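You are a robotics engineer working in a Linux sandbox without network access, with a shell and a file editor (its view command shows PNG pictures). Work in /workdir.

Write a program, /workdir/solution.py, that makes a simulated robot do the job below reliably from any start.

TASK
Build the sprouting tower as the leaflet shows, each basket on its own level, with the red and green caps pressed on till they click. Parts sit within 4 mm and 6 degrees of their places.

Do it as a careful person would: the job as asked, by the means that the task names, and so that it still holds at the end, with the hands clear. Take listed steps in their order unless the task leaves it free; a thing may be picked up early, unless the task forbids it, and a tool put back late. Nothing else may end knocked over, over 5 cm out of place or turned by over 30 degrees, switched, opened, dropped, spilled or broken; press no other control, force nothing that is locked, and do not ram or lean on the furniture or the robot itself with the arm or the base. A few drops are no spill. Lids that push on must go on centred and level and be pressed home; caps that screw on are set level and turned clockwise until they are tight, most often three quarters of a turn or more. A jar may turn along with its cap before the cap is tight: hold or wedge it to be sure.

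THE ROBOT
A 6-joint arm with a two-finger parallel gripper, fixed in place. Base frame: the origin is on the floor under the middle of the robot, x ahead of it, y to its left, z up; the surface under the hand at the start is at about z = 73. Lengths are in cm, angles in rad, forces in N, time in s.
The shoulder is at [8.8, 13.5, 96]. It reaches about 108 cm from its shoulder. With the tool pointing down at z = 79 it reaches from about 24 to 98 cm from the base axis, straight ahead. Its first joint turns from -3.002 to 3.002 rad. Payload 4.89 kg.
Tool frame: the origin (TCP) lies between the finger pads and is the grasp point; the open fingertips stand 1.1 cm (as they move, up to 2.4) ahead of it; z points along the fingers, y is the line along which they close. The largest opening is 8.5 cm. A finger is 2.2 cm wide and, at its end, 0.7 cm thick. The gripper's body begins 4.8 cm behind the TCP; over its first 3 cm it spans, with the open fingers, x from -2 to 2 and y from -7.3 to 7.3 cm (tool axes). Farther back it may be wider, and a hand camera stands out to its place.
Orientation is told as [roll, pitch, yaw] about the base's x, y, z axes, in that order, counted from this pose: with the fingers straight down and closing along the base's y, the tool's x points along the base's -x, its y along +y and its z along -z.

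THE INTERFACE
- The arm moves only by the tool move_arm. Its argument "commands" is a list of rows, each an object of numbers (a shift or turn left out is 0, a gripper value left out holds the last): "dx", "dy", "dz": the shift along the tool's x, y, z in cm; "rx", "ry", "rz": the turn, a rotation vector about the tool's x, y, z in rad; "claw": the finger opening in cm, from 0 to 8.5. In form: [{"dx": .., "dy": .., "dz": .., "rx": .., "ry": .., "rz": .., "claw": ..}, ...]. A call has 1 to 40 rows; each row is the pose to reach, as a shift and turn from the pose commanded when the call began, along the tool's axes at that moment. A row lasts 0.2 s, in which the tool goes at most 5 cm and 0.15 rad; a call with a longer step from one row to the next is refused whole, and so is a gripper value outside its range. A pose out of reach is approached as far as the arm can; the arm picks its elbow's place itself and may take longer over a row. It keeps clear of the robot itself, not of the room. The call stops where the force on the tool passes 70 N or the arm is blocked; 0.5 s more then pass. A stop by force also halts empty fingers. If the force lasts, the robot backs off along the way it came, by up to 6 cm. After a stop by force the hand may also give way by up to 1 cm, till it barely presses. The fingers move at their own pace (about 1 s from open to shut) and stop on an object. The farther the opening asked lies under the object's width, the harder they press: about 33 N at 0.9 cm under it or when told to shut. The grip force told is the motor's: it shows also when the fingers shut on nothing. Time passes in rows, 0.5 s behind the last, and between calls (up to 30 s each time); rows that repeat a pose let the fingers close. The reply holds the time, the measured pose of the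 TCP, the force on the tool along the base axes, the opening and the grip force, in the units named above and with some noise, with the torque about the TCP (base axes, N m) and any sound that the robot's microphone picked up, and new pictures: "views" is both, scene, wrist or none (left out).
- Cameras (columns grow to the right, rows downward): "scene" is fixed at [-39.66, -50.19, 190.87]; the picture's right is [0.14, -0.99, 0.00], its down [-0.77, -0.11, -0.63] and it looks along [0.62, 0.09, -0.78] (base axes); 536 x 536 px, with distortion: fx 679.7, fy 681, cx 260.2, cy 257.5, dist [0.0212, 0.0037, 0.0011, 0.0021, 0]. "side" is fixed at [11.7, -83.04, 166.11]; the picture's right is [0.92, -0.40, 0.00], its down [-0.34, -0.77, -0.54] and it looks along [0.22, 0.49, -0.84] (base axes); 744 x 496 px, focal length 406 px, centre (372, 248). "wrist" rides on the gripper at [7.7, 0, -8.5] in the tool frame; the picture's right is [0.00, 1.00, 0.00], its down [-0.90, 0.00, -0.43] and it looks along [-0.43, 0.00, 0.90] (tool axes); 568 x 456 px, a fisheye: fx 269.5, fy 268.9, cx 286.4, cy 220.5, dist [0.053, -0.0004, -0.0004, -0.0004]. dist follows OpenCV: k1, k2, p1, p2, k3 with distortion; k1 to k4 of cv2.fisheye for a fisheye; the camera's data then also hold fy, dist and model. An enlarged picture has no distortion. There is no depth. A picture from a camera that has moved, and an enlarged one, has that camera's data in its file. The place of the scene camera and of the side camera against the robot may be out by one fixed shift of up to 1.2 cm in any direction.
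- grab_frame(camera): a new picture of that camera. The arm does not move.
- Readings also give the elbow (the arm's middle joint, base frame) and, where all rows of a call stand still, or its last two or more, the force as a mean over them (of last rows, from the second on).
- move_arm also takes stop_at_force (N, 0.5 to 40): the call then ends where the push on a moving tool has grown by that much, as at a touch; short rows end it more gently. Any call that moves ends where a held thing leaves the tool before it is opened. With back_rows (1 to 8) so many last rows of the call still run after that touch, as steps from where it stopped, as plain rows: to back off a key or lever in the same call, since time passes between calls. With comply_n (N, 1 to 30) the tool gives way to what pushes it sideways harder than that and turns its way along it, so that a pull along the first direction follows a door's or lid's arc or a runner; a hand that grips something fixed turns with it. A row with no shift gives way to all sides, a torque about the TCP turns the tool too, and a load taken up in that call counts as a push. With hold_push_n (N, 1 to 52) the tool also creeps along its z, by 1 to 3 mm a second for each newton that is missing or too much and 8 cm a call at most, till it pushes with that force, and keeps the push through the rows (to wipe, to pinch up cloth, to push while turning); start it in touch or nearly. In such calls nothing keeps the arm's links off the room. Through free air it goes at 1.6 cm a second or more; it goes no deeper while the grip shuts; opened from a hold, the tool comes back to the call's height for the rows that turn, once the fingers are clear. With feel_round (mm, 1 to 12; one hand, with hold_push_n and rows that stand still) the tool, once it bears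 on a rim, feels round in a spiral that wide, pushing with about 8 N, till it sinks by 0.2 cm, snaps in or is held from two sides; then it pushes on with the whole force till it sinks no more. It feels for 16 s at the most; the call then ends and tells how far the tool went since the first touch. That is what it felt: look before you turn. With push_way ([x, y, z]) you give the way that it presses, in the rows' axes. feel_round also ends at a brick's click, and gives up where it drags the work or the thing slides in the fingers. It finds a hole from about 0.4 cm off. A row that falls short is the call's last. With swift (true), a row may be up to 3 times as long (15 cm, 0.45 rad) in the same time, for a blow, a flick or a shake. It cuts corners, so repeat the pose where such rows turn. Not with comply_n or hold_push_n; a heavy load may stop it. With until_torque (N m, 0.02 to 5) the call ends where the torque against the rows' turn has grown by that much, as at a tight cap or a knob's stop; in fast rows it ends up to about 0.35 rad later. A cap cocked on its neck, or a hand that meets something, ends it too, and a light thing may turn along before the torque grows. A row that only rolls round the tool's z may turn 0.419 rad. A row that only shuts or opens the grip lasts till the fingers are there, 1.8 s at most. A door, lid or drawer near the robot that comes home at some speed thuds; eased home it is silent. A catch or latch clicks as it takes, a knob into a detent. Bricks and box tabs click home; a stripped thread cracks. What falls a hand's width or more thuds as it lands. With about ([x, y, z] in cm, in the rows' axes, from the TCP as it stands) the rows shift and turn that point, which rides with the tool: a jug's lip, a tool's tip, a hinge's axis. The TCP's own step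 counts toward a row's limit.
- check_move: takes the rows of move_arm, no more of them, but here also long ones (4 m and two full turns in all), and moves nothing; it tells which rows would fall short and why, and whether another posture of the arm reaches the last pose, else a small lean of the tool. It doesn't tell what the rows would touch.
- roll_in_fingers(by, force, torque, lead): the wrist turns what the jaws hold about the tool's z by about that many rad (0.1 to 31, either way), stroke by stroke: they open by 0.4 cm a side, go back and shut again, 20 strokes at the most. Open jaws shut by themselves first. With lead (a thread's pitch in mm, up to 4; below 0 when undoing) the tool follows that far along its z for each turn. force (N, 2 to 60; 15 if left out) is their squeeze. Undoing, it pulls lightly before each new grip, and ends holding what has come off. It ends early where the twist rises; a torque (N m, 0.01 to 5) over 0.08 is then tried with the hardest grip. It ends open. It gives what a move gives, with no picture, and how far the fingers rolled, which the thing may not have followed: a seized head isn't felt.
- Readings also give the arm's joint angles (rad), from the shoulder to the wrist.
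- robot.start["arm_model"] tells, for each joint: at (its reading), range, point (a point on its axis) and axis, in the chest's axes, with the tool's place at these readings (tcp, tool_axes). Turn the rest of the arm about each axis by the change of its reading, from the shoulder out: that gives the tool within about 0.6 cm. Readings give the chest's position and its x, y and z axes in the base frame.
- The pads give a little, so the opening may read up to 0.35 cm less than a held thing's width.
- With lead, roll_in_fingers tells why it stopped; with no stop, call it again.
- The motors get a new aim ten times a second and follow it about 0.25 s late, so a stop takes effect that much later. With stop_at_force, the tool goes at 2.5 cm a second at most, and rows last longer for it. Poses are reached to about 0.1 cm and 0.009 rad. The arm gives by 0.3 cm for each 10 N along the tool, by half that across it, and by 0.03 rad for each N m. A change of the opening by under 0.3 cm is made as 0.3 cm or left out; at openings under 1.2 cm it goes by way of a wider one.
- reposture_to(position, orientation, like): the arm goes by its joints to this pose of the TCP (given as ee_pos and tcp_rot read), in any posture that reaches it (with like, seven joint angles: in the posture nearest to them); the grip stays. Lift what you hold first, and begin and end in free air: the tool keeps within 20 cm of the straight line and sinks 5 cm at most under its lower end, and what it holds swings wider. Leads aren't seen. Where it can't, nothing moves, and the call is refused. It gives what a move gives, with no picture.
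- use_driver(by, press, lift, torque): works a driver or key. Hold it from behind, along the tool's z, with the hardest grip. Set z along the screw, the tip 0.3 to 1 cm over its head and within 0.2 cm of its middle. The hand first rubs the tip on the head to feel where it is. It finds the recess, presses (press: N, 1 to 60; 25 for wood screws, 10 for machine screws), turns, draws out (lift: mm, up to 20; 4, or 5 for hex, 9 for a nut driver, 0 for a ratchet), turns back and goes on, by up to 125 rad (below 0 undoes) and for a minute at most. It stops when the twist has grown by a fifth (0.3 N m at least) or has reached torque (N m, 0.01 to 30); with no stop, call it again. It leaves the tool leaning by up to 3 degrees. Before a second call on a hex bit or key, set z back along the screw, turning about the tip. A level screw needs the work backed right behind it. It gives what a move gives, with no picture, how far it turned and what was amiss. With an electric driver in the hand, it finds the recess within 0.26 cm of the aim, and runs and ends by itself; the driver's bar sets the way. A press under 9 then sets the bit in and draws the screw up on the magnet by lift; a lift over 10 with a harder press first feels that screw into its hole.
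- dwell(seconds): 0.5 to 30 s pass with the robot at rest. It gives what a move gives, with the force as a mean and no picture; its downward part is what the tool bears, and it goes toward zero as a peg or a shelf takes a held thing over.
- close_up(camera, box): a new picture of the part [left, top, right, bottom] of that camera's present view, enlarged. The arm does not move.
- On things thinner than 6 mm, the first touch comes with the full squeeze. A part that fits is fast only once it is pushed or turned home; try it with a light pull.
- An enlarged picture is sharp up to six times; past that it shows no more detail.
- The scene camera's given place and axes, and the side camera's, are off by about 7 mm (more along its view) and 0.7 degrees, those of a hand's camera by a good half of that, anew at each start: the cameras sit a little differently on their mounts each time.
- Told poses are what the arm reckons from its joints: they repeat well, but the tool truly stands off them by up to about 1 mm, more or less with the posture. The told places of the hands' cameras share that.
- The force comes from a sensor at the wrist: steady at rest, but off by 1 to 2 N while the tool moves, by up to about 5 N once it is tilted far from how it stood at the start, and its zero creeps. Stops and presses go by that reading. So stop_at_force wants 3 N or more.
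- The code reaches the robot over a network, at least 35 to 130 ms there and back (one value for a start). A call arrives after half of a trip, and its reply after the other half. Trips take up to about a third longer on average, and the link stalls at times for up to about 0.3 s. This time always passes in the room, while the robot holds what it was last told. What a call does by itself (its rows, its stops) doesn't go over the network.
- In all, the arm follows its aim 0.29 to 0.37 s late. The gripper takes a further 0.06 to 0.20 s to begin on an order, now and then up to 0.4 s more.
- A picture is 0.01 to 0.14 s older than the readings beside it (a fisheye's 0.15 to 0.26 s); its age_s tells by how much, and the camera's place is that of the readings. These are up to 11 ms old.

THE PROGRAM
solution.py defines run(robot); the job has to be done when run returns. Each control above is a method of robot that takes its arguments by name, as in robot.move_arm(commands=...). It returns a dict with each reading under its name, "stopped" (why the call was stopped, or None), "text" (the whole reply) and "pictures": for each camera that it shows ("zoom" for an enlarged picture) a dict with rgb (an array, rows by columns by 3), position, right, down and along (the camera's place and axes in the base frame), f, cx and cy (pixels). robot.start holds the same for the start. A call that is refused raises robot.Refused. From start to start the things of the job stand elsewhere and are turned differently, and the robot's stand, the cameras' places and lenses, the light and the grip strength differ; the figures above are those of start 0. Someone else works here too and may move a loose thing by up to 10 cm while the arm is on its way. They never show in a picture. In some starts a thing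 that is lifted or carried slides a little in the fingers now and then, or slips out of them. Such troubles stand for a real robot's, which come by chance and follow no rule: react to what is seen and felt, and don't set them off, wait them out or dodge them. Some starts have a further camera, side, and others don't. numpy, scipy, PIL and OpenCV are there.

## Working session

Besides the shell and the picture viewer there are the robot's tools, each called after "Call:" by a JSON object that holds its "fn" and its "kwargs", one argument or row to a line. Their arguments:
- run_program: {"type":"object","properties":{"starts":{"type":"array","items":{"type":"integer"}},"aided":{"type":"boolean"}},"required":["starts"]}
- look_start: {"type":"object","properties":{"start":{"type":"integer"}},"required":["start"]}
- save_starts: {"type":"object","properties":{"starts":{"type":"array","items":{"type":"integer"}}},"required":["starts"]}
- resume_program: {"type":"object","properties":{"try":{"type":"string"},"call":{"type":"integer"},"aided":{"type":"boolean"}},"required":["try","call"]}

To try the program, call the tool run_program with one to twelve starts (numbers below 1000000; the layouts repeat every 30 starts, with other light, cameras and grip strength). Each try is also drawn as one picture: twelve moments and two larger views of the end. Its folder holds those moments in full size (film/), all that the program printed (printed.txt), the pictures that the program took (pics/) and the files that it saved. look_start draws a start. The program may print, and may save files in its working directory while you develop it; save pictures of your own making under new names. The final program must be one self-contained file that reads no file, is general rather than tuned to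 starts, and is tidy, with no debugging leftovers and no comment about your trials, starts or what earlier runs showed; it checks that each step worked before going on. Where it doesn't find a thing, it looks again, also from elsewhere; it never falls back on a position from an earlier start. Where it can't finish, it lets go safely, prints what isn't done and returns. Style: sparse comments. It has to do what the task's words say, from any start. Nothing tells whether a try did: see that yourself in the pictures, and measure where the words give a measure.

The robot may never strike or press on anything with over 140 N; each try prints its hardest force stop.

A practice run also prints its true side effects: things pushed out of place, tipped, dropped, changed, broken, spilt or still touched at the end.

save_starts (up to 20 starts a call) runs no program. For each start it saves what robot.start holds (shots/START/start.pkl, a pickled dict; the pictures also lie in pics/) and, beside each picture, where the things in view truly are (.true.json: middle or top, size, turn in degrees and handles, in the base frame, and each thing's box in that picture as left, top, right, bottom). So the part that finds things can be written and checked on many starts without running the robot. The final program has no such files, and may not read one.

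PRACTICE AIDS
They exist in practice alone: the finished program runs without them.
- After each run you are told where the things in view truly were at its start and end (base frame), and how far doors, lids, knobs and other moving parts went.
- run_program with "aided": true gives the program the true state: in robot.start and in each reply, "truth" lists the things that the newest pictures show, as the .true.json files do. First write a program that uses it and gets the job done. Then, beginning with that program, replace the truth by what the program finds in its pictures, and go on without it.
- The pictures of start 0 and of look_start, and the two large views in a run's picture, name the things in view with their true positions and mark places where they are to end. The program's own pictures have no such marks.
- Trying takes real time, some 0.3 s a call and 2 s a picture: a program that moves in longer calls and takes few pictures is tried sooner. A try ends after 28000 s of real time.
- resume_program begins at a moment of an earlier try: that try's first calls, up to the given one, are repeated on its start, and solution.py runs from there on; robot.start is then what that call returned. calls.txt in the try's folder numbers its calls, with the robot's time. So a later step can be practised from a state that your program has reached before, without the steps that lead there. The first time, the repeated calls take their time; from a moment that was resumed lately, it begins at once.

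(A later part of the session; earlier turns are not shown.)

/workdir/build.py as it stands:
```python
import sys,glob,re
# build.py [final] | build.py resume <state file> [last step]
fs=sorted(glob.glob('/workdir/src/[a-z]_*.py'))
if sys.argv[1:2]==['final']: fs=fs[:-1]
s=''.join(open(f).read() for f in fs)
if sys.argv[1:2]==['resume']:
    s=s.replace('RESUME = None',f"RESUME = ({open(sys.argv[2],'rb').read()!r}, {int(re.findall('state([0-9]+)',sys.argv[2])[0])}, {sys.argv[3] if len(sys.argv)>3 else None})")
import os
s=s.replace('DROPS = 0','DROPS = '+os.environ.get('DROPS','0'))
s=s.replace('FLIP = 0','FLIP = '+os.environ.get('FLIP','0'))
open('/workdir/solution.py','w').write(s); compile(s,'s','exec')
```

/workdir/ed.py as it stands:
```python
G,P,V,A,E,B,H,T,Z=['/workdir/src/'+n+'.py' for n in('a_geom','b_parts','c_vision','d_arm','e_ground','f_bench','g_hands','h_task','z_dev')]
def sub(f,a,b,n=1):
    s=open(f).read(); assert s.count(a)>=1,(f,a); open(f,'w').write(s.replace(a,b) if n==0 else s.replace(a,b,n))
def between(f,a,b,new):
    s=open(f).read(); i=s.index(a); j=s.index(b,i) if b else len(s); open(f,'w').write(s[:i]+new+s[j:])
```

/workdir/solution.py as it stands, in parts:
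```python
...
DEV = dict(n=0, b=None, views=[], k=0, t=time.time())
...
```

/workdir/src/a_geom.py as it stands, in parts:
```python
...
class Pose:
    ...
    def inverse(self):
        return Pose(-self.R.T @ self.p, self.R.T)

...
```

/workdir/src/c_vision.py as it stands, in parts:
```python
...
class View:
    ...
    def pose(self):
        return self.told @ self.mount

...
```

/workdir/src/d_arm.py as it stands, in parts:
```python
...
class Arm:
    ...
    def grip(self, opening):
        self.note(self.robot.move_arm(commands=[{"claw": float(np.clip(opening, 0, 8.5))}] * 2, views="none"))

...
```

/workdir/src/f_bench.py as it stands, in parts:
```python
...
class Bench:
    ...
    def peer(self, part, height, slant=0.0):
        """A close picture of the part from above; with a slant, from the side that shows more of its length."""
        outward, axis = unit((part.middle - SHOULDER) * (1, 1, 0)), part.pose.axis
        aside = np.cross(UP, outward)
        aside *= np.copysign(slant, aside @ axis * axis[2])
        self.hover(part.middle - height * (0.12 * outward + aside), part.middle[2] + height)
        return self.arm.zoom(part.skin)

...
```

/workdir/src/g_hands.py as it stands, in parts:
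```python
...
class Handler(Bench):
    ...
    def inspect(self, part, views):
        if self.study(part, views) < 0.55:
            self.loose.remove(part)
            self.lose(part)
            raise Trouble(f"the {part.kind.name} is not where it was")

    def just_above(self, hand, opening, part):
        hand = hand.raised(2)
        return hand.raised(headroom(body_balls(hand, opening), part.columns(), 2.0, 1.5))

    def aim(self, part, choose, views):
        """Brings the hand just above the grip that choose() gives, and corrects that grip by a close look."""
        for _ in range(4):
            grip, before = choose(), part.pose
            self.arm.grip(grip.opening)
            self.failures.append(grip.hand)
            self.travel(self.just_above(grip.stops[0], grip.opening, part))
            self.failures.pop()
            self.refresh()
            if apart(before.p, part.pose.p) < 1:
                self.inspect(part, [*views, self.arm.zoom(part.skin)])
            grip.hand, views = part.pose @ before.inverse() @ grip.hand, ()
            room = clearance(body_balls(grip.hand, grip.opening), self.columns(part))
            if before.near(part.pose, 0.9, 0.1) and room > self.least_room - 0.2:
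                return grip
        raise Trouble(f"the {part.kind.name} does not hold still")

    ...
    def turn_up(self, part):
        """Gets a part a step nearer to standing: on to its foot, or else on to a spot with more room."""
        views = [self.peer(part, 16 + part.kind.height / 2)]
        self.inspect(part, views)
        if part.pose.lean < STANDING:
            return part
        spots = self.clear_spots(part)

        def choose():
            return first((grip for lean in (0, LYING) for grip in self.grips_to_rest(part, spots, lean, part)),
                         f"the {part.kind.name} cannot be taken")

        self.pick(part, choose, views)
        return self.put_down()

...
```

Call:
{"fn": "run_program", "kwargs": {
  "starts": [37,38,39,41]
}}

```text
start 37: the program ran to its end; ended at 890 s after 488 calls; force stops 0; side effects: none; picture: runs/031_start37/film.png
truly, at the start (base frame, cm): sprouting tower base middle [37.1, -22.6, 75.3], turned -139.0 degrees; wheatgrass basket middle [22.4, -61.8, 76.3], turned 129.0 degrees; long post middle [47.3, -2.9, 79.1], turned -135.0 degrees; long post middle [51.2, -6.8, 79.1], turned -135.0 degrees; long post middle [51.2, 1.0, 79.1], turned -135.0 degrees; sprouting dish middle [64.1, 5.7, 74.6], turned -135.0 degrees; red cabbage basket middle [16.5, -35.4, 76.3], turned 7.0 degrees; short post middle [81.9, -5.1, 78.0], turned -135.0 degrees; short post middle [78.0, -1.2, 78.0], turned -135.0 degrees; short post middle [78.0, -9.0, 78.0], turned -135.0 degrees; sprouting dish middle [65.0, -14.8, 74.6], turned -135.0 degrees; wheat grain basket middle [31.6, -51.3, 76.3], turned -131.0 degrees; clear dome middle [2.9, -52.8, 77.7], turned 180.0 degrees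; siphon cap middle [23.7, -47.8, 74.4], turned 33.0 degrees; siphon cap middle [8.7, -44.0, 74.4], turned 167.0 degrees; post cap middle [17.0, -47.9, 74.5], turned 104.0 degrees
truly, at the end (base frame, cm): sprouting tower base middle [37.1, -22.6, 75.3], turned -139.0 degrees; wheatgrass basket middle [37.1, -22.5, 77.2], turned 125.0 degrees; long post middle [39.4, -15.8, 81.8], turned 176.0 degrees; long post middle [41.8, -27.9, 81.8], turned -78.0 degrees; long post middle [30.1, -23.9, 81.8], turned -139.0 degrees; sprouting dish middle [38.0, -23.6, 86.1], turned -139.0 degrees; red cabbage basket middle [37.1, -22.5, 88.2], turned 17.0 degrees; short post middle [41.9, -27.9, 90.5], turned 146.0 degrees; short post middle [39.5, -15.9, 90.5], turned 176.0 degrees; short post middle [30.2, -23.9, 90.5], turned -110.0 degrees; sprouting dish middle [38.0, -23.6, 93.7], turned -139.0 degrees; wheat grain basket middle [37.1, -22.6, 95.8], turned -135.0 degrees; clear dome middle [37.1, -22.6, 97.2], turned 176.0 degrees; siphon cap middle [37.1, -22.6, 94.2], turned -131.0 degrees; siphon cap middle [37.2, -22.6, 86.6], turned -153.0 degrees; post cap middle [39.5, -15.9, 94.8], turned 174.0 degrees
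[66] TROUBLE in place the long post did not go on to its seat
real 915 steps done 17

start 38: the program ran to its end; ended at 960 s after 515 calls; force stops 0; side effects: none; picture: runs/031_start38/film.png
truly, at the start (base frame, cm): sprouting tower base middle [56.4, -28.9, 75.3], turned 95.0 degrees; wheatgrass basket middle [34.5, -69.1, 76.3], turned 44.0 degrees; long post middle [66.1, -4.2, 79.1], turned -134.0 degrees; long post middle [70.0, -8.0, 79.1], turned -134.0 degrees; long post middle [69.9, -0.3, 79.1], turned -134.0 degrees; sprouting dish middle [82.7, 4.7, 74.6], turned -134.0 degrees; red cabbage basket middle [33.4, -38.8, 76.3], turned 145.0 degrees; short post middle [100.7, -5.6, 78.0], turned -134.0 degrees; short post middle [96.8, -1.8, 78.0], turned -134.0 degrees; short post middle [96.9, -9.6, 78.0], turned -134.0 degrees; sprouting dish middle [84.5, -15.0, 74.6], turned -134.0 degrees; wheat grain basket middle [48.8, -55.4, 76.3], turned -133.0 degrees; clear dome middle [21.5, -54.5, 77.7], turned -133.0 degrees; siphon cap middle [36.5, -46.2, 74.4], turned -170.0 degrees; siphon cap middle [27.8, -47.4, 74.4], turned 68.0 degrees; post cap middle [28.6, -58.8, 74.5], turned -120.0 degrees
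truly, at the end (base frame, cm): sprouting tower base middle [56.4, -28.9, 75.3], turned 95.0 degrees; wheatgrass basket middle [56.4, -28.9, 77.2], turned 49.0 degrees; long post middle [59.4, -22.5, 81.8], turned -165.0 degrees; long post middle [60.5, -34.7, 81.8], turned -85.0 degrees; long post middle [49.3, -29.5, 81.8], turned -145.0 degrees; sprouting dish middle [57.2, -30.0, 86.1], turned -145.0 degrees; red cabbage basket middle [56.5, -28.9, 88.2], turned 149.0 degrees; short post middle [60.5, -34.8, 90.5], turned -128.0 degrees; short post middle [59.5, -22.5, 90.5], turned -145.0 degrees; short post middle [49.3, -29.5, 90.5], turned -144.0 degrees; sprouting dish middle [57.2, -30.0, 93.7], turned -145.0 degrees; wheat grain basket middle [56.4, -28.9, 95.8], turned -128.0 degrees; clear dome middle [56.5, -28.9, 97.2], turned -128.0 degrees; siphon cap middle [56.4, -28.9, 94.2], turned -159.0 degrees; siphon cap middle [56.4, -28.9, 86.6], turned 94.0 degrees; post cap middle [49.3, -29.5, 94.8], turned -71.0 degrees
[67] found tower [ 56.43 -28.99  73.  ] 1.132
[108] found tower [ 56.39 -28.97  73.  ] 1.129
[269] moved red cap [ 36.47 -46.24  74.4 ] [ 40.96 -43.35  74.4 ]
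[288] TROUBLE in pick the red cap does not hold still
real 973 steps done 17

start 39: the program ran to its end; ended at 932 s after 522 calls; force stops 0; side effects: none; picture: runs/031_start39/film.png
truly, at the start (base frame, cm): sprouting tower base middle [42.8, -34.7, 75.3], turned -17.0 degrees; wheatgrass basket middle [22.0, -74.8, 76.3], turned 95.0 degrees; long post middle [50.6, -13.3, 79.1], turned -136.0 degrees; long post middle [54.5, -17.3, 79.1], turned -136.0 degrees; long post middle [54.5, -9.5, 79.1], turned -136.0 degrees; sprouting dish middle [67.6, -4.9, 74.6], turned -136.0 degrees; red cabbage basket middle [22.6, -46.7, 76.3], turned -135.0 degrees; short post middle [85.2, -15.8, 78.0], turned -136.0 degrees; short post middle [81.4, -11.9, 78.0], turned -136.0 degrees; short post middle [81.3, -19.7, 78.0], turned -136.0 degrees; sprouting dish middle [68.7, -24.7, 74.6], turned -136.0 degrees; wheat grain basket middle [36.6, -65.3, 76.3], turned -20.0 degrees; clear dome middle [12.2, -56.0, 77.7], turned -99.0 degrees; siphon cap middle [31.6, -58.8, 74.4], turned 123.0 degrees; siphon cap middle [40.1, -57.1, 74.4], turned -157.0 degrees; post cap middle [17.9, -64.3, 74.5], turned 33.0 degrees
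truly, at the end (base frame, cm): sprouting tower base middle [42.8, -34.7, 75.3], turned -17.0 degrees; wheatgrass basket middle [42.7, -34.7, 77.2], turned 87.0 degrees; long post middle [44.9, -28.0, 81.8], turned -123.0 degrees; long post middle [47.6, -39.9, 81.8], turned 163.0 degrees; long post middle [35.9, -36.3, 81.8], turned -137.0 degrees; sprouting dish middle [43.7, -35.7, 86.1], turned -137.0 degrees; red cabbage basket middle [42.9, -34.8, 88.2], turned -122.0 degrees; short post middle [47.6, -40.0, 90.5], turned -108.0 degrees; short post middle [45.0, -28.0, 90.5], turned -152.0 degrees; short post middle [35.9, -36.4, 90.5], turned -153.0 degrees; sprouting dish middle [43.8, -35.7, 93.7], turned -137.0 degrees; wheat grain basket middle [42.8, -34.8, 95.8], turned -22.0 degrees; clear dome middle [42.9, -34.7, 97.2], turned -101.0 degrees; siphon cap middle [42.8, -34.8, 86.6], turned 132.0 degrees; siphon cap middle [42.9, -34.7, 94.2], turned -121.0 degrees; post cap middle [47.6, -40.0, 94.8], turned 47.0 degrees
[39] moved green basket [ 22.01 -75.    76.33] [ 27.2  -70.63  76.29]
[117] TROUBLE in pick the arm stopped on its way: stopped in row 3: the held thing left the tool; the commanded 
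[118] lost dish [66.55 -3.98 79.61]
[126] took in [('dish', [66.9, -3.9, 74.6], 0.0)]
real 920 steps done 17

start 41: the program ran to its end; ended at 966 s after 535 calls; force stops 0; side effects: none; picture: runs/031_start41/film.png
truly, at the start (base frame, cm): sprouting tower base middle [53.2, -24.0, 75.3], turned -140.0 degrees; wheatgrass basket middle [34.7, -59.9, 76.3], turned 44.0 degrees; long post middle [53.6, -2.4, 79.1], turned -135.0 degrees; long post middle [57.5, -6.3, 79.1], turned -135.0 degrees; long post middle [57.5, 1.5, 79.1], turned -135.0 degrees; sprouting dish middle [70.5, 6.3, 74.6], turned -135.0 degrees; red cabbage basket middle [30.5, -36.3, 76.3], turned -37.0 degrees; short post middle [88.3, -4.5, 78.0], turned -135.0 degrees; short post middle [84.4, -0.6, 78.0], turned -135.0 degrees; short post middle [84.4, -8.3, 78.0], turned -135.0 degrees; sprouting dish middle [71.9, -13.5, 74.6], turned -135.0 degrees; wheat grain basket middle [41.6, -49.6, 76.3], turned -53.0 degrees; clear dome middle [15.2, -46.3, 77.7], turned 53.0 degrees; siphon cap middle [26.0, -50.4, 74.4], turned 68.0 degrees; siphon cap middle [30.0, -53.6, 74.4], turned -65.0 degrees; post cap middle [23.1, -53.6, 74.5], turned -40.0 degrees
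truly, at the end (base frame, cm): sprouting tower base middle [53.2, -24.0, 75.3], turned -140.0 degrees; wheatgrass basket middle [53.2, -24.0, 77.2], turned 56.0 degrees; long post middle [55.6, -17.4, 81.8], turned -140.0 degrees; long post middle [57.8, -29.4, 81.8], turned -95.0 degrees; long post middle [46.2, -25.3, 81.8], turned -155.0 degrees; sprouting dish middle [54.1, -25.1, 86.1], turned -140.0 degrees; red cabbage basket middle [53.2, -24.0, 88.2], turned -42.0 degrees; short post middle [57.7, -29.5, 90.5], turned -95.0 degrees; short post middle [55.7, -17.4, 90.5], turned -171.0 degrees; short post middle [46.2, -25.3, 90.5], turned -154.0 degrees; sprouting dish middle [54.0, -25.1, 93.7], turned -140.0 degrees; wheat grain basket middle [53.1, -24.0, 95.8], turned -43.0 degrees; clear dome middle [53.2, -24.1, 97.2], turned 64.0 degrees; siphon cap middle [53.2, -24.1, 86.6], turned 93.0 degrees; siphon cap middle [53.2, -24.1, 94.2], turned -92.0 degrees; post cap middle [55.7, -17.4, 94.8], turned 69.0 degrees
[46] TROUBLE in travel the arm stopped on its way: stopped in row 7: the held thing left the tool; the commanded 
[47] lost green basket [ 43.35 -50.9   86.45]
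[57] took in [('green basket', [39.3, -56.2, 77.4], 0.3)]
real 964 steps done 17
```

```bash
cd /workdir; sort -n /tmp/memlog.txt | tail -1; awk -F'[][]' '$2>=50 && $2<=78' runs/031_start37/log.txt | cut -c1-190 | head -30; echo; awk -F'[][]' '$2>=264 && $2<=300' runs/031_start38/log.txt | cut -c1-170 | head -36
```

```text
1467
[51]  fit sits green basket 1 0.87 [ 37.15 -22.61  74.44] d [0.09 0.01 0.04] [-0.1 -0.2 -0. ] view 51
[51] === state saved; tower 1 green basket real 133 sim 124.1
[53] move 3.4000000000000004 t 125.9 [ 37.2  -22.62  83.83] F [0.3, 0.1, -0.6] w 3.43 0.1 
[56]  fit study long post 1 0.91 [47.37 -2.98 73.47] d [-0.07  0.07 -0.03] [-0.  0. -0.] view 56
[58] move {'stop_at_force': 5} t 135.7 [47.4  -3.01 81.51] F [1.1, 0.6, 0.2] w 3.43 0.0 
[59] move 0.9 t 137.3 [47.4  -3.01 81.52] F [0.5, 0.5, 0.3] w 1.75 23.3 
[60] picked long post posture [-0.4  39.28 84.56  0.    0.    0.4 ] stretch 32
[63]  fit check_hold long post 1 0.83 [ 39.35 -15.96  80.33] d [-0.01 -0.04 -0.05] [-0.5  0.  -0. ] view 63
[63]  fit line_up base 4 0.81 [ 37.11 -22.64  73.  ] d [ 0.04 -0.03  0.  ] [-0.  -0.   0.1] view 63
[63] seat [ 39.35 -15.9   76.2 ] hand z 84.17
[65] move {'stop_at_force': 5} t 146.9 [ 39.43 -15.87  85.46] F [0.2, 0.6, -0.2] w 1.75 23.1 stopped in row 10: touch
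[66] TROUBLE in place the long post did not go on to its seat
[70]  fit check_hold long post 1 0.83 [ 39.34 -15.89  80.27] d [-0.01  0.02 -0.02] [ 0.1 -0.1  0. ] view 70
[70]  fit line_up base 4 0.82 [ 37.14 -22.64  73.  ] d [0.03 0.   0.  ] [-0.   0.  -0.3] view 70
[70] seat [ 39.41 -15.91  76.2 ] hand z 84.14
[72] move {'stop_at_force': 5} t 160.4 [ 39.51 -15.87  84.22] F [0.2, 0.3, 0.8] w 1.75 22.6 stopped in row 18: touch
[73] move 2.75 t 161.7 [ 39.51 -15.88  84.23] F [-0.2, 0.4, 0.2] w 2.77 0.0 
[75]  fit sits long post 1 0.81 [ 39.43 -15.89  76.18] d [ 0.02  0.03 -0.02] [-0.1 -0.2  0. ] view 75
[75] === state saved; tower 2 long post real 164 sim 164.1
[77]  fit sits long post 1 0.72 [ 39.43 -15.78  76.19] d [ 0.01  0.13 -0.01] [-0.1 -0.1 -0. ] view 77

[264]  fit study red cap 1 0.56 [ 36.26 -45.09  74.44] d [-0.04  0.02  0.02] [ 0.   0.  -0.4] view 264
[264]  fit study red cap 1 0.95 [ 36.68 -47.42  74.41] d [ 0.07 -0.   -0.01] [ 0.   0.  -0.4] view 264
[267] move 3.4000000000000004 t 523.9 [ 39.48 -50.91  83.22] F [0.0, 0.1, 0.1] w 3.4 0.1 
[269]  refresh red cap 0.00 [ 36.68 -47.42  74.4 ]
[269] moved red cap [ 36.47 -46.24  74.4 ] [ 40.96 -43.35  74.4 ]
[272] move 3.4000000000000004 t 529.5 [ 36.24 -45.    79.41] F [0.2, 0.4, 0.2] w 3.4 0.0 
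[275]  fit study red cap 1 0.75 [ 40.82 -44.53  74.38] d [ 0.01  0.08 -0.02] [-0. -0. -0.] view 275
[275]  fit study red cap 1 0.78 [ 40.94 -42.43  74.39] d [ 0.28 -0.08 -0.01] [-0.  0. -0.] view 275
[275]  fit study red cap 1 0.79 [ 40.94 -42.44  74.39] d [ 0.02 -0.   -0.  ] [0.  0.2 0. ] view 275
[276] check would fall short: row 6 (row 6: the arm would meet the robot's body; short by 2.2 cm and 0.0 rad; no clear posture reaches the las
[279] move 3.4000000000000004 t 535.9 [ 41.1  -41.81  79.14] F [-0.4, 0.5, 0.0] w 3.4 0.0 
[282]  fit study red cap 1 0.59 [ 40.95 -42.44  74.39] d [ 0.05  0.01 -0.01] [ 0.   0.  -0.2] view 282
[282]  fit study red cap 1 0.90 [ 40.83 -44.56  74.4 ] d [ 0.23 -0.01  0.  ] [ 0.   0.  -0.1] view 282
[285] move 3.4000000000000004 t 544.3 [ 40.8  -44.99  79.3 ] F [0.2, -0.1, 0.7] w 3.4 0.1 
[288]  fit study red cap 1 0.77 [ 40.84 -44.58  74.4 ] d [-0.02 -0.01 -0.  ] [ 0.  -0.   0.1] view 288
[288]  fit study red cap 1 0.81 [ 40.95 -42.47  74.4 ] d [0.31 0.01 0.  ] [0.  0.  0.1] view 288
[288]  fit study red cap 1 0.81 [ 40.95 -42.47  74.41] d [ 0. -0.  0.] [0.  0.1 0. ] view 288
[288] TROUBLE in pick the red cap does not hold still
[291]  fit study red cap 1 0.64 [ 40.99 -42.15  74.41] d [-0.34  0.02  0.01] [ 0.  -0.  -0.2] view 291
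[291]  fit study red cap 1 0.94 [ 40.86 -44.5   74.41] d [ 0.38 -0.01  0.01] [-0.  -0.  -0.1] view 291
[294] move 3.4000000000000004 t 559.8 [ 44.36 -48.11  83.19] F [0.2, 0.1, 0.1] w 3.4 0.1 
[297]  fit study red cap 1 0.85 [ 40.84 -44.5   74.4 ] d [-0.    0.02 -0.  ] [ 0. -0.  0.] view 297
[297]  fit study red cap 1 0.72 [ 40.98 -42.15  74.47] d [ 0.04 -0.01  0.07] [-0.   0.  -0.3] view 297
[297]  fit study red cap 1 0.85 [ 40.84 -44.5   74.39] d [ 0.01 -0.   -0.01] [-0.  -0.8  0. ] view 297
[299] move {'stop_at_force': 5} t 570.1 [ 40.92 -41.69  76.18] F [-0.2, 0.6, 0.0] w 3.4 0.0 
[300] move 0.9 t 571.8 [ 40.92 -41.68  76.18] F [-0.2, 0.8, 0.1] w 1.81 24.5 
```

```bash
cd /workdir; python - <<'EOF'
from ed import *
sub(H,'''    def just_above''','''    def examine(self, part):
        """Inspects a part from above, where its two ends are told apart best; returns the views."""
        views = [self.peer(part, 16 + part.kind.height / 2)]
        self.inspect(part, views)
        return views

    def just_above''')
sub(H,'''            grip.hand, views = part.pose @ before.inverse() @ grip.hand, ()
''','''            elif views:
                views = self.examine(part)
                continue
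            grip.hand = part.pose @ before.inverse() @ grip.hand
''')
sub(H,'''        views = [self.peer(part, 16 + part.kind.height / 2)]
        self.inspect(part, views)
        if part.pose.lean''','''        views = self.examine(part)
        if part.pose.lean''')
EOF
python build.py; sed -n '/def examine/,/def pick/p' src/g_hands.py
```

```text
    def examine(self, part):
        """Inspects a part from above, where its two ends are told apart best; returns the views."""
        views = [self.peer(part, 16 + part.kind.height / 2)]
        self.inspect(part, views)
        return views

    def just_above(self, hand, opening, part):
        hand = hand.raised(2)
        return hand.raised(headroom(body_balls(hand, opening), part.columns(), 2.0, 1.5))

    def aim(self, part, choose, views):
        """Brings the hand just above the grip that choose() gives, and corrects that grip by a close look."""
        for _ in range(4):
            grip, before = choose(), part.pose
            self.arm.grip(grip.opening)
            self.failures.append(grip.hand)
            self.travel(self.just_above(grip.stops[0], grip.opening, part))
            self.failures.pop()
            self.refresh()
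            if apart(before.p, part.pose.p) < 1:
                self.inspect(part, [*views, self.arm.zoom(part.skin)])
            elif views:
                views = self.examine(part)
                continue
            grip.hand = part.pose @ before.inverse() @ grip.hand
            room = clearance(body_balls(grip.hand, grip.opening), self.columns(part))
            if before.near(part.pose, 0.9, 0.1) and room > self.least_room - 0.2:
                return grip
        raise Trouble(f"the {part.kind.name} does not hold still")

    def pick(self, part, choose, views=()):
```

Call:
{"fn": "run_program", "kwargs": {
  "starts": [30,31,32,33,44,45]
}}

```text
start 30: the program ran to its end; ended at 1012 s after 703 calls; force stops 0; side effects: none; picture: runs/032_start30/film.png
truly, at the start (base frame, cm): sprouting tower base middle [46.5, -30.9, 75.3], turned 13.0 degrees; wheatgrass basket middle [28.4, -71.6, 76.3], turned 178.0 degrees; long post middle [54.2, -9.8, 79.1], turned -133.0 degrees; long post middle [58.1, -13.6, 79.1], turned -133.0 degrees; long post middle [57.9, -5.8, 79.1], turned -133.0 degrees; sprouting dish middle [70.8, -0.8, 74.6], turned -133.0 degrees; red cabbage basket middle [29.2, -45.2, 76.3], turned 150.0 degrees; short post middle [88.8, -11.0, 78.0], turned -133.0 degrees; short post middle [84.9, -7.2, 78.0], turned -133.0 degrees; short post middle [85.1, -15.0, 78.0], turned -133.0 degrees; sprouting dish middle [72.7, -20.5, 74.6], turned -133.0 degrees; wheat grain basket middle [39.9, -57.7, 76.3], turned -136.0 degrees; clear dome middle [14.1, -51.3, 77.7], turned -61.0 degrees; siphon cap middle [14.3, -64.4, 74.4], turned 109.0 degrees; siphon cap middle [44.3, -48.5, 73.9], turned 35.0 degrees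; post cap middle [9.9, -61.4, 74.5], turned -124.0 degrees
truly, at the end (base frame, cm): sprouting tower base middle [46.5, -30.9, 75.3], turned 13.0 degrees; wheatgrass basket middle [46.4, -30.9, 77.2], turned -170.0 degrees; long post middle [44.9, -24.0, 81.8], turned -120.0 degrees; long post middle [53.4, -32.9, 81.8], turned -165.0 degrees; long post middle [41.4, -35.8, 81.8], turned -135.0 degrees; sprouting dish middle [47.9, -31.3, 86.1], turned -107.0 degrees; red cabbage basket middle [46.6, -30.9, 88.2], turned 164.0 degrees; short post middle [53.4, -33.0, 90.5], turned 105.0 degrees; short post middle [44.9, -24.0, 90.5], turned -136.0 degrees; short post middle [41.4, -35.8, 90.5], turned -135.0 degrees; sprouting dish middle [47.9, -31.3, 93.7], turned -107.0 degrees; wheat grain basket middle [46.6, -30.9, 95.8], turned -137.0 degrees; clear dome middle [46.6, -31.0, 97.2], turned -48.0 degrees; siphon cap middle [46.6, -31.0, 94.2], turned 117.0 degrees; siphon cap middle [46.6, -30.9, 86.6], turned -85.0 degrees; post cap middle [41.4, -35.8, 94.8], turned 46.0 degrees
[237] lost dish [ 71.93 -19.76  74.6 ]
[237] TROUBLE in inspect the dish is not where it was
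[246] took in [('dish', [68.1, -10.6, 74.6], 0.0)]
[321] TROUBLE in pick the arm stopped on its way: stopped in row 3: the held thing left the tool; the commanded 
[322] lost yellow basket [ 39.92 -57.72  81.27]
[330] took in [('yellow basket', [40.0, -57.7, 76.3], 0.0)]
[359] TROUBLE in travel the arm stopped on its way: stopped in row 5: the held thing left the tool; the commanded 
[360] lost dome [ 20.89 -50.07  88.36]
[368] took in [('dome', [16.4, -50.9, 77.7], 0.0)]
real 1072 steps done 17

start 31: the program ran to its end; ended at 887 s after 472 calls; force stops 0; side effects: none; picture: runs/032_start31/film.png
truly, at the start (base frame, cm): sprouting tower base middle [44.3, -20.9, 75.3], turned 164.0 degrees; wheatgrass basket middle [25.1, -58.6, 76.3], turned -138.0 degrees; long post middle [52.0, 0.3, 79.1], turned -133.0 degrees; long post middle [56.1, -3.5, 79.1], turned -133.0 degrees; long post middle [55.8, 4.3, 79.1], turned -133.0 degrees; sprouting dish middle [68.5, 9.5, 74.6], turned -133.0 degrees; red cabbage basket middle [21.2, -31.8, 76.3], turned -102.0 degrees; short post middle [86.7, -0.5, 78.0], turned -133.0 degrees; short post middle [82.7, 3.2, 78.0], turned -133.0 degrees; short post middle [83.0, -4.6, 78.0], turned -133.0 degrees; sprouting dish middle [74.1, -11.3, 74.6], turned 150.0 degrees; wheat grain basket middle [35.2, -49.7, 76.3], turned -90.0 degrees; clear dome middle [11.6, -43.1, 77.7], turned -138.0 degrees; siphon cap middle [40.5, -41.9, 74.4], turned 58.0 degrees; siphon cap middle [18.9, -54.7, 74.4], turned 81.0 degrees; post cap middle [28.8, -42.2, 74.5], turned -20.0 degrees
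truly, at the end (base frame, cm): sprouting tower base middle [44.3, -20.9, 75.3], turned 164.0 degrees; wheatgrass basket middle [44.3, -20.8, 77.2], turned -139.0 degrees; long post middle [51.2, -19.2, 81.8], turned 165.0 degrees; long post middle [42.3, -27.7, 81.8], turned -120.0 degrees; long post middle [39.4, -15.7, 81.8], turned -134.0 degrees; sprouting dish middle [43.9, -22.2, 86.1], turned 164.0 degrees; red cabbage basket middle [44.3, -20.9, 88.2], turned -106.0 degrees; short post middle [42.3, -27.7, 90.5], turned -122.0 degrees; short post middle [51.2, -19.2, 90.5], turned -164.0 degrees; short post middle [39.4, -15.7, 90.5], turned -179.0 degrees; sprouting dish middle [44.0, -22.1, 93.7], turned 164.0 degrees; wheat grain basket middle [44.3, -20.8, 95.8], turned -91.0 degrees; clear dome middle [44.3, -20.8, 97.2], turned -139.0 degrees; siphon cap middle [44.3, -20.9, 86.6], turned 121.0 degrees; siphon cap middle [44.4, -20.9, 94.2], turned 13.0 degrees; post cap middle [39.4, -15.7, 94.8], turned -68.0 degrees
real 920 steps done 17

start 32: the program ran to its end; ended at 888 s after 476 calls; force stops 0; side effects: none; picture: runs/032_start32/film.png
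truly, at the start (base frame, cm): sprouting tower base middle [54.6, -32.6, 75.3], turned -168.0 degrees; wheatgrass basket middle [39.2, -68.4, 76.3], turned -15.0 degrees; long post middle [62.5, -8.5, 79.1], turned -136.0 degrees; long post middle [66.3, -12.5, 79.1], turned -136.0 degrees; long post middle [66.5, -4.7, 79.1], turned -136.0 degrees; sprouting dish middle [79.5, -0.2, 74.6], turned -136.0 degrees; red cabbage basket middle [33.2, -43.1, 76.3], turned -135.0 degrees; short post middle [97.1, -11.3, 78.0], turned -136.0 degrees; short post middle [93.3, -7.3, 78.0], turned -136.0 degrees; short post middle [93.1, -15.1, 78.0], turned -136.0 degrees; sprouting dish middle [83.1, -19.8, 74.6], turned 129.0 degrees; wheat grain basket middle [46.6, -57.9, 76.3], turned 149.0 degrees; clear dome middle [20.9, -56.2, 77.7], turned -135.0 degrees; siphon cap middle [24.0, -46.5, 74.4], turned 107.0 degrees; siphon cap middle [32.2, -76.0, 74.4], turned -112.0 degrees; post cap middle [40.7, -48.4, 74.5], turned 62.0 degrees
truly, at the end (base frame, cm): sprouting tower base middle [54.6, -32.6, 75.3], turned -168.0 degrees; wheatgrass basket middle [54.6, -32.6, 77.2], turned -17.0 degrees; long post middle [59.9, -27.9, 81.8], turned -169.0 degrees; long post middle [56.2, -39.5, 81.8], turned -109.0 degrees; long post middle [47.9, -30.5, 81.8], turned -139.0 degrees; sprouting dish middle [55.0, -34.0, 86.1], turned -168.0 degrees; red cabbage basket middle [54.7, -32.7, 88.2], turned -138.0 degrees; short post middle [56.2, -39.6, 90.5], turned -94.0 degrees; short post middle [59.9, -27.9, 90.5], turned -138.0 degrees; short post middle [47.9, -30.5, 90.5], turned -154.0 degrees; sprouting dish middle [55.0, -33.9, 93.7], turned -167.0 degrees;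 wheat grain basket middle [54.7, -32.6, 95.8], turned 161.0 degrees; clear dome middle [54.7, -32.6, 97.2], turned -123.0 degrees; siphon cap middle [54.7, -32.7, 86.6], turned 58.0 degrees; siphon cap middle [54.7, -32.6, 94.2], turned 147.0 degrees; post cap middle [47.9, -30.5, 94.8], turned 54.0 degrees
real 967 steps done 17

start 33: the program ran to its end; ended at 995 s after 536 calls; force stops 0; side effects: none; picture: runs/032_start33/film.png
truly, at the start (base frame, cm): sprouting tower base middle [53.5, -34.4, 75.3], turned 130.0 degrees; wheatgrass basket middle [38.5, -74.6, 76.3], turned -135.0 degrees; long post middle [67.6, -12.4, 79.1], turned -134.0 degrees; long post middle [71.6, -16.2, 79.1], turned -134.0 degrees; long post middle [71.5, -8.4, 79.1], turned -134.0 degrees; sprouting dish middle [84.4, -3.6, 74.6], turned -134.0 degrees; red cabbage basket middle [35.3, -46.4, 76.3], turned 118.0 degrees; short post middle [102.3, -14.1, 78.0], turned -134.0 degrees; short post middle [98.4, -10.3, 78.0], turned -134.0 degrees; short post middle [98.5, -18.1, 78.0], turned -134.0 degrees; sprouting dish middle [86.0, -23.4, 74.6], turned -134.0 degrees; wheat grain basket middle [48.5, -61.7, 76.3], turned -49.0 degrees; clear dome middle [25.0, -63.4, 77.7], turned -118.0 degrees; siphon cap middle [43.0, -69.7, 74.4], turned -136.0 degrees; siphon cap middle [56.7, -54.6, 73.9], turned -146.0 degrees; post cap middle [28.0, -77.5, 74.0], turned -161.0 degrees
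truly, at the end (base frame, cm): sprouting tower base middle [53.5, -34.4, 75.3], turned 130.0 degrees; wheatgrass basket middle [53.6, -34.4, 77.2], turned -146.0 degrees; long post middle [52.3, -27.4, 81.8], turned -140.0 degrees; long post middle [60.2, -36.9, 81.8], turned 146.0 degrees; long post middle [48.1, -39.0, 81.8], turned -155.0 degrees; sprouting dish middle [54.8, -34.9, 86.1], turned -110.0 degrees; red cabbage basket middle [53.6, -34.5, 88.2], turned 113.0 degrees; short post middle [60.3, -36.9, 90.5], turned 161.0 degrees; short post middle [52.4, -27.4, 90.5], turned -155.0 degrees; short post middle [48.1, -39.0, 90.5], turned -140.0 degrees; sprouting dish middle [54.8, -34.9, 93.7], turned -110.0 degrees; wheat grain basket middle [53.6, -34.5, 95.8], turned -48.0 degrees; clear dome middle [53.5, -34.4, 97.2], turned -123.0 degrees; siphon cap middle [53.6, -34.4, 86.6], turned -80.0 degrees; post cap middle [60.3, -36.9, 94.8], turned -76.0 degrees; post cap middle [48.1, -39.0, 94.8], turned -29.0 degrees
[107] lost dish [83.12 -2.71 74.6 ]
[107] TROUBLE in inspect the dish is not where it was
[116] took in [('dish', [79.8, -5.1, 74.6], 0.0)]
[343] TROUBLE in pick the arm stopped on its way: stopped in row 3: the held thing left the tool; the commanded 
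[344] lost yellow basket [ 48.5  -61.7   81.32]
[352] took in [('yellow basket', [48.5, -61.7, 76.3], 0.0)]
[501] TROUBLE in travel the arm stopped on its way: stopped in row 12: the held thing left the tool; the commanded
[502] lost green cap [ 45.65 -49.26  97.05]
[510] took in [('green cap', [48.5, -58.2, 74.7], 0.0)]
real 1033 steps done 17

start 44: the program ran to its end; ended at 917 s after 488 calls; force stops 0; side effects: none; picture: runs/032_start44/film.png
truly, at the start (base frame, cm): sprouting tower base middle [36.6, -31.0, 75.3], turned 71.0 degrees; wheatgrass basket middle [16.0, -68.2, 76.3], turned -152.0 degrees; long post middle [48.6, -8.3, 79.1], turned -137.0 degrees; long post middle [52.4, -12.3, 79.1], turned -137.0 degrees; long post middle [52.6, -4.5, 79.1], turned -137.0 degrees; sprouting dish middle [65.7, -0.2, 74.6], turned -137.0 degrees; red cabbage basket middle [18.7, -45.5, 76.3], turned 96.0 degrees; short post middle [83.2, -11.4, 78.0], turned -137.0 degrees; short post middle [79.4, -7.4, 78.0], turned -137.0 degrees; short post middle [79.2, -15.2, 78.0], turned -137.0 degrees; sprouting dish middle [66.5, -20.0, 74.6], turned -137.0 degrees; wheat grain basket middle [33.2, -56.7, 76.3], turned -62.0 degrees; clear dome middle [5.8, -57.0, 77.7], turned -135.0 degrees; siphon cap middle [28.2, -50.7, 74.4], turned -129.0 degrees; siphon cap middle [19.0, -58.3, 74.4], turned 153.0 degrees; post cap middle [9.5, -49.8, 74.5], turned 21.0 degrees
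truly, at the end (base frame, cm): sprouting tower base middle [36.6, -31.0, 75.3], turned 71.0 degrees; wheatgrass basket middle [36.6, -30.9, 77.2], turned -156.0 degrees; long post middle [41.9, -26.3, 81.8], turned -170.0 degrees; long post middle [38.0, -38.0, 81.8], turned -112.0 degrees; long post middle [29.8, -28.7, 81.8], turned -141.0 degrees; sprouting dish middle [36.8, -32.3, 86.1], turned -169.0 degrees; red cabbage basket middle [36.6, -31.0, 88.2], turned 92.0 degrees; short post middle [38.0, -38.0, 90.5], turned -111.0 degrees; short post middle [41.9, -26.4, 90.5], turned -141.0 degrees; short post middle [29.9, -28.8, 90.5], turned 174.0 degrees; sprouting dish middle [36.9, -32.3, 93.7], turned -169.0 degrees; wheat grain basket middle [36.6, -31.0, 95.8], turned -51.0 degrees; clear dome middle [36.7, -31.0, 97.2], turned -124.0 degrees; siphon cap middle [36.6, -31.0, 86.6], turned 116.0 degrees; siphon cap middle [36.6, -31.0, 94.2], turned -168.0 degrees; post cap middle [41.9, -26.4, 94.8], turned 84.0 degrees
[101] found tower [ 36.56 -30.99  73.  ] 0.716
[354] TROUBLE in travel the arm stopped on its way: stopped in row 20: the held thing left the tool; the commanded
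[355] lost green cap [ 10.5  -57.64  82.77]
[363] took in [('green cap', [10.0, -60.9, 74.5], 1.6)]
real 980 steps done 17

start 45: the program ran to its end; ended at 858 s after 472 calls; force stops 0; side effects: none; picture: runs/032_start45/film.png
truly, at the start (base frame, cm): sprouting tower base middle [53.6, -23.9, 75.3], turned -24.0 degrees; wheatgrass basket middle [34.5, -63.7, 76.3], turned -132.0 degrees; long post middle [61.3, -2.1, 79.1], turned -138.0 degrees; long post middle [65.1, -6.2, 79.1], turned -138.0 degrees; long post middle [65.4, 1.6, 79.1], turned -138.0 degrees; sprouting dish middle [78.5, 5.8, 74.6], turned -138.0 degrees; red cabbage basket middle [32.9, -34.7, 76.3], turned 34.0 degrees; short post middle [95.9, -5.7, 78.0], turned -138.0 degrees; short post middle [92.2, -1.7, 78.0], turned -138.0 degrees; short post middle [91.8, -9.5, 78.0], turned -138.0 degrees; sprouting dish middle [79.1, -14.1, 74.6], turned -138.0 degrees; wheat grain basket middle [46.9, -50.0, 76.3], turned -132.0 degrees; clear dome middle [19.6, -49.7, 77.7], turned -132.0 degrees; siphon cap middle [40.5, -38.1, 74.4], turned -98.0 degrees; siphon cap middle [40.4, -59.6, 74.4], turned 168.0 degrees; post cap middle [37.4, -52.9, 74.5], turned 56.0 degrees
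truly, at the end (base frame, cm): sprouting tower base middle [53.6, -23.9, 75.3], turned -24.0 degrees; wheatgrass basket middle [53.5, -23.9, 77.2], turned -126.0 degrees; long post middle [56.5, -17.5, 81.8], turned -147.0 degrees; long post middle [46.5, -24.6, 81.8], turned -146.0 degrees; long post middle [57.7, -29.7, 81.8], turned -102.0 degrees; sprouting dish middle [54.3, -25.0, 93.7], turned -144.0 degrees; red cabbage basket middle [53.6, -23.9, 88.2], turned 40.0 degrees; short post middle [57.7, -29.7, 90.5], turned -117.0 degrees; short post middle [56.5, -17.4, 90.5], turned 168.0 degrees; short post middle [46.5, -24.7, 90.5], turned -117.0 degrees; sprouting dish middle [54.4, -25.0, 86.1], turned -144.0 degrees; wheat grain basket middle [53.5, -23.9, 95.8], turned -126.0 degrees; clear dome middle [53.5, -23.9, 97.2], turned -126.0 degrees; siphon cap middle [53.6, -23.9, 86.6], turned -114.0 degrees; post cap middle [57.7, -29.7, 94.8], turned 108.0 degrees; post cap middle [46.5, -24.7, 94.8], turned 76.0 degrees
[107] lost dish [77.6   6.81 74.6 ]
[107] TROUBLE in inspect the dish is not where it was
[116] took in [('dish', [83.3, 3.2, 74.6], 0.0)]
real 937 steps done 17
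```

```bash
cd /workdir; awk '{print $4}' runs/032_start30/calls.txt | sort | uniq -c; grep "check " runs/032_start30/log.txt | cut -c1-120 | awk 'NR%12==1' | head -12; for k in sits check_hold line_up; do echo $k; grep -H "fit $k" runs/03[012]*/log.txt | sed -E "s/runs\/([0-9a-z_]+)\/log.txt:\[([0-9]+)\]  fit $k ([a-z ]+) [0-9]+ ([0-9.]+).*/\4 \3 \1 \2/" | sort -n | head -6; done; grep -h "hold_push_n': 52" runs/03[012]*/log.txt | wc -l
```

```text
    234 check_move
     89 close_up
     47 grab_frame
    333 move_arm
[433] check would fall short: row 4, 5, 6 (row 4: the arm would meet the robot's body; short by 3.1 cm and 0.279 rad; an
[457] check would fall short: row 3, 4, 5, 6 (row 3: the arm would meet the robot's body; short by 1.1 cm and 0.209 rad;
[481] check would fall short: row 4, 5, 6 (row 4: the arm would meet the robot's body; short by 1.7 cm and 0.14 rad; no 
[517] check would fall short: row 4, 5, 6 (row 4: the arm would meet the robot's body; short by 0.5 cm and 0.122 rad; no
[541] check would fall short: row 4, 5, 6 (row 4: the arm would meet the robot's body; short by 1.4 cm and 0.227 rad; an
[565] check would fall short: row 3, 4, 5, 6 (row 3: the arm would meet the robot's body; short by 0.4 cm and 0.07 rad; 
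[589] check would fall short: row 5, 6 (row 5: the arm would meet the robot's body; short by 6.1 cm and 0.017 rad; anoth
[613] check would fall short: row 4, 5, 6 (row 4: the arm would meet the robot's body; short by 2.6 cm and 0.576 rad; no
sits
0.65 red cap 032_start33 327
0.66 red cap 031_start38 324
0.67 red cap 030_start35 162
0.67 red cap 030_start40 292
0.67 red cap 032_start33 197
0.69 red cap 031_start39 185
check_hold
0.56 long post 031_start38 63
0.56 long post 031_start38 70
0.58 red cap 032_start33 192
0.59 green cap 032_start33 446
0.60 red cap 031_start37 273
0.60 red cap 032_start44 144
line_up
0.54 base 030_start40 99
0.54 base 031_start38 63
0.55 base 030_start40 106
0.57 base 030_start42 65
0.59 base 030_start42 113
0.59 base 030_start42 72
0
```

View /workdir/runs/032_start30/film.png

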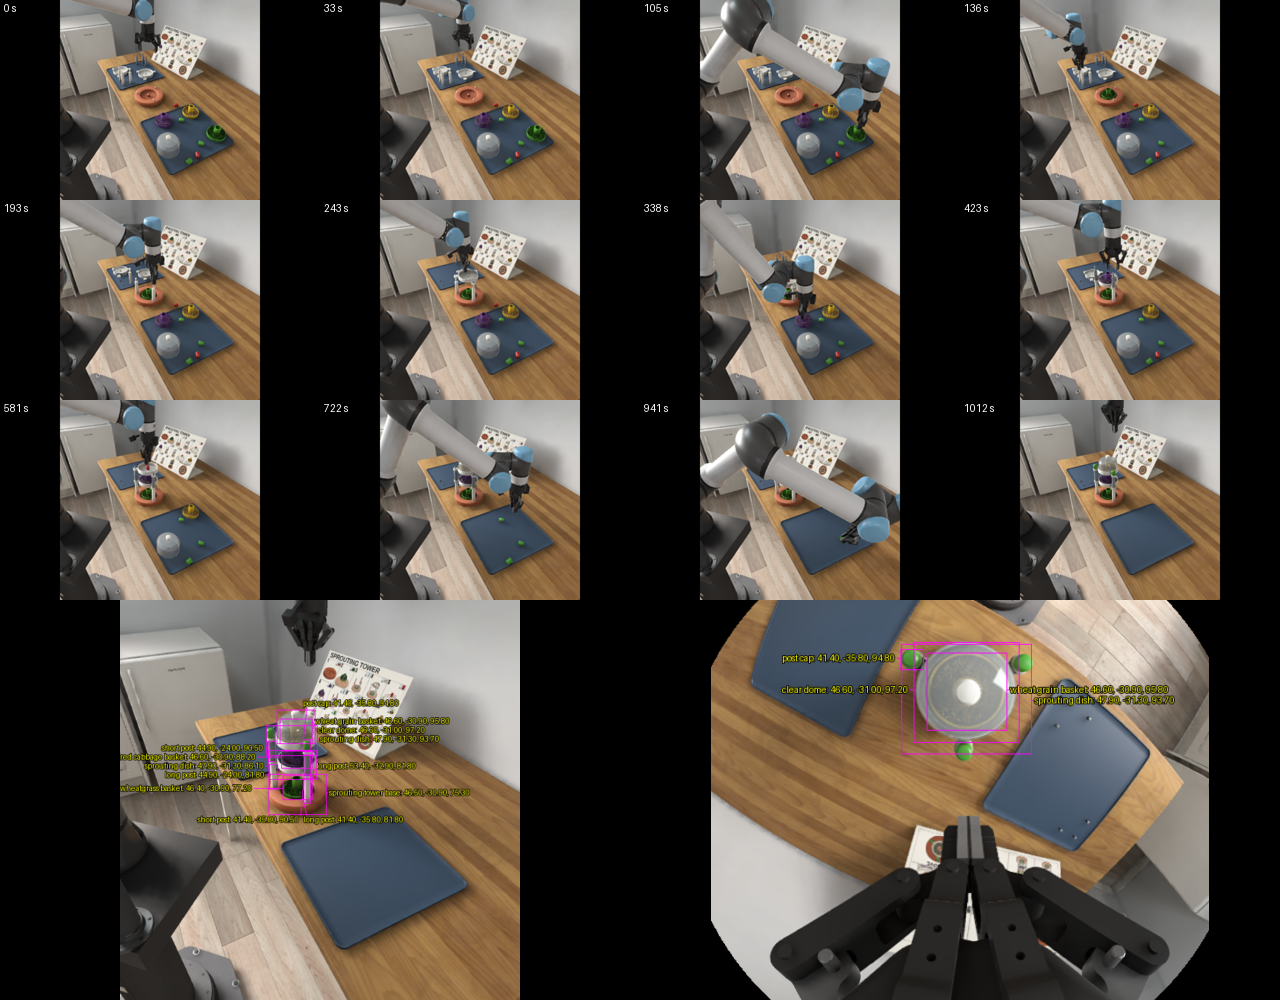

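```bash
cd /workdir; awk -F'[][]' '$2>=425 && $2<=703' runs/032_start30/log.txt | grep -v -E "^\[[0-9]+\] move [0-9]" | awk '/check would/{n++; next} {if(n) print "   (" n " checks failed)"; n=0; print}' | grep -E "checks failed|picked|stop_at_force': 4|state|seat" | cut -c1-150; grep "green cap \[" runs/032_start30/log.txt | head -3; grep "check would" runs/032_start30/log.txt | sed -n '1p;30p;100p' | cut -c1-260
```

```text
[429] === state saved; tower 15 green cap real 801 sim 792.4
   (34 checks failed)
[511] picked green cap posture [-1.66 53.88 79.96 -0.26 -0.15 -0.49] stretch 44
   (51 checks failed)
[619] move {'stop_at_force': 4} t 853.2 [ 11.65 -57.88  77.11] F [-0.3, -0.3, 0.8] w 2.41 32.8 stopped in row 13: touch
[633] picked green cap posture [-1.88 63.52 79.38  0.43  0.36 -0.66] stretch 55
[637] move {'stop_at_force': 4} t 883.0 [ 35.33 -51.95  76.23] F [2.0, 2.6, 1.5] w 2.0 30.9 stopped in row 13: touch
[648] picked green cap posture [-1.31 57.26 79.83 -0.   -0.   -0.52] stretch 48
[652] seat [ 41.54 -35.75  93.6 ] hand z 96.86
[657] === state saved; tower 16 green cap real 963 sim 920.1
[669] picked green cap posture [-1.57 79.05 79.38  0.55  0.06 -0.09] stretch 71
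[674] move {'stop_at_force': 4} t 951.9 [ 18.16 -60.76  76.2 ] F [-0.8, -2.7, -2.1] w 2.0 29.8 stopped in row 13: touch
[685] picked green cap posture [-1.57 60.05 79.85  0.   -0.    0.52] stretch 51
[689] seat [ 53.39 -32.91  93.6 ] hand z 97.04
[702] === state saved; tower 17 green cap real 1071 sim 1009.4
[35]    green cap [ 20.6  -65.12  74.5 ] 1.45
[35]    green cap [ 32.58 -54.06  74.52] -1.62
[35]    green cap [  9.97 -61.35  74.5 ] 2.54
[433] check would fall short: row 4, 5, 6 (row 4: the arm would meet the robot's body; short by 3.1 cm and 0.279 rad; another posture of the a
[491] check would fall short: row 3, 4, 5, 6 (row 3: the arm would meet the robot's body; short by 1.5 cm and 0.332 rad; no clear posture reac
```

```bash
cd /workdir; python build.py final; wc -l solution.py; md5sum solution.py; grep -c "DEV\|pickle" solution.py; cp solution.py final_v1.py
```

```text
1676 solution.py
6a1f8fbb395752584b10fbf280794477  solution.py
0
```

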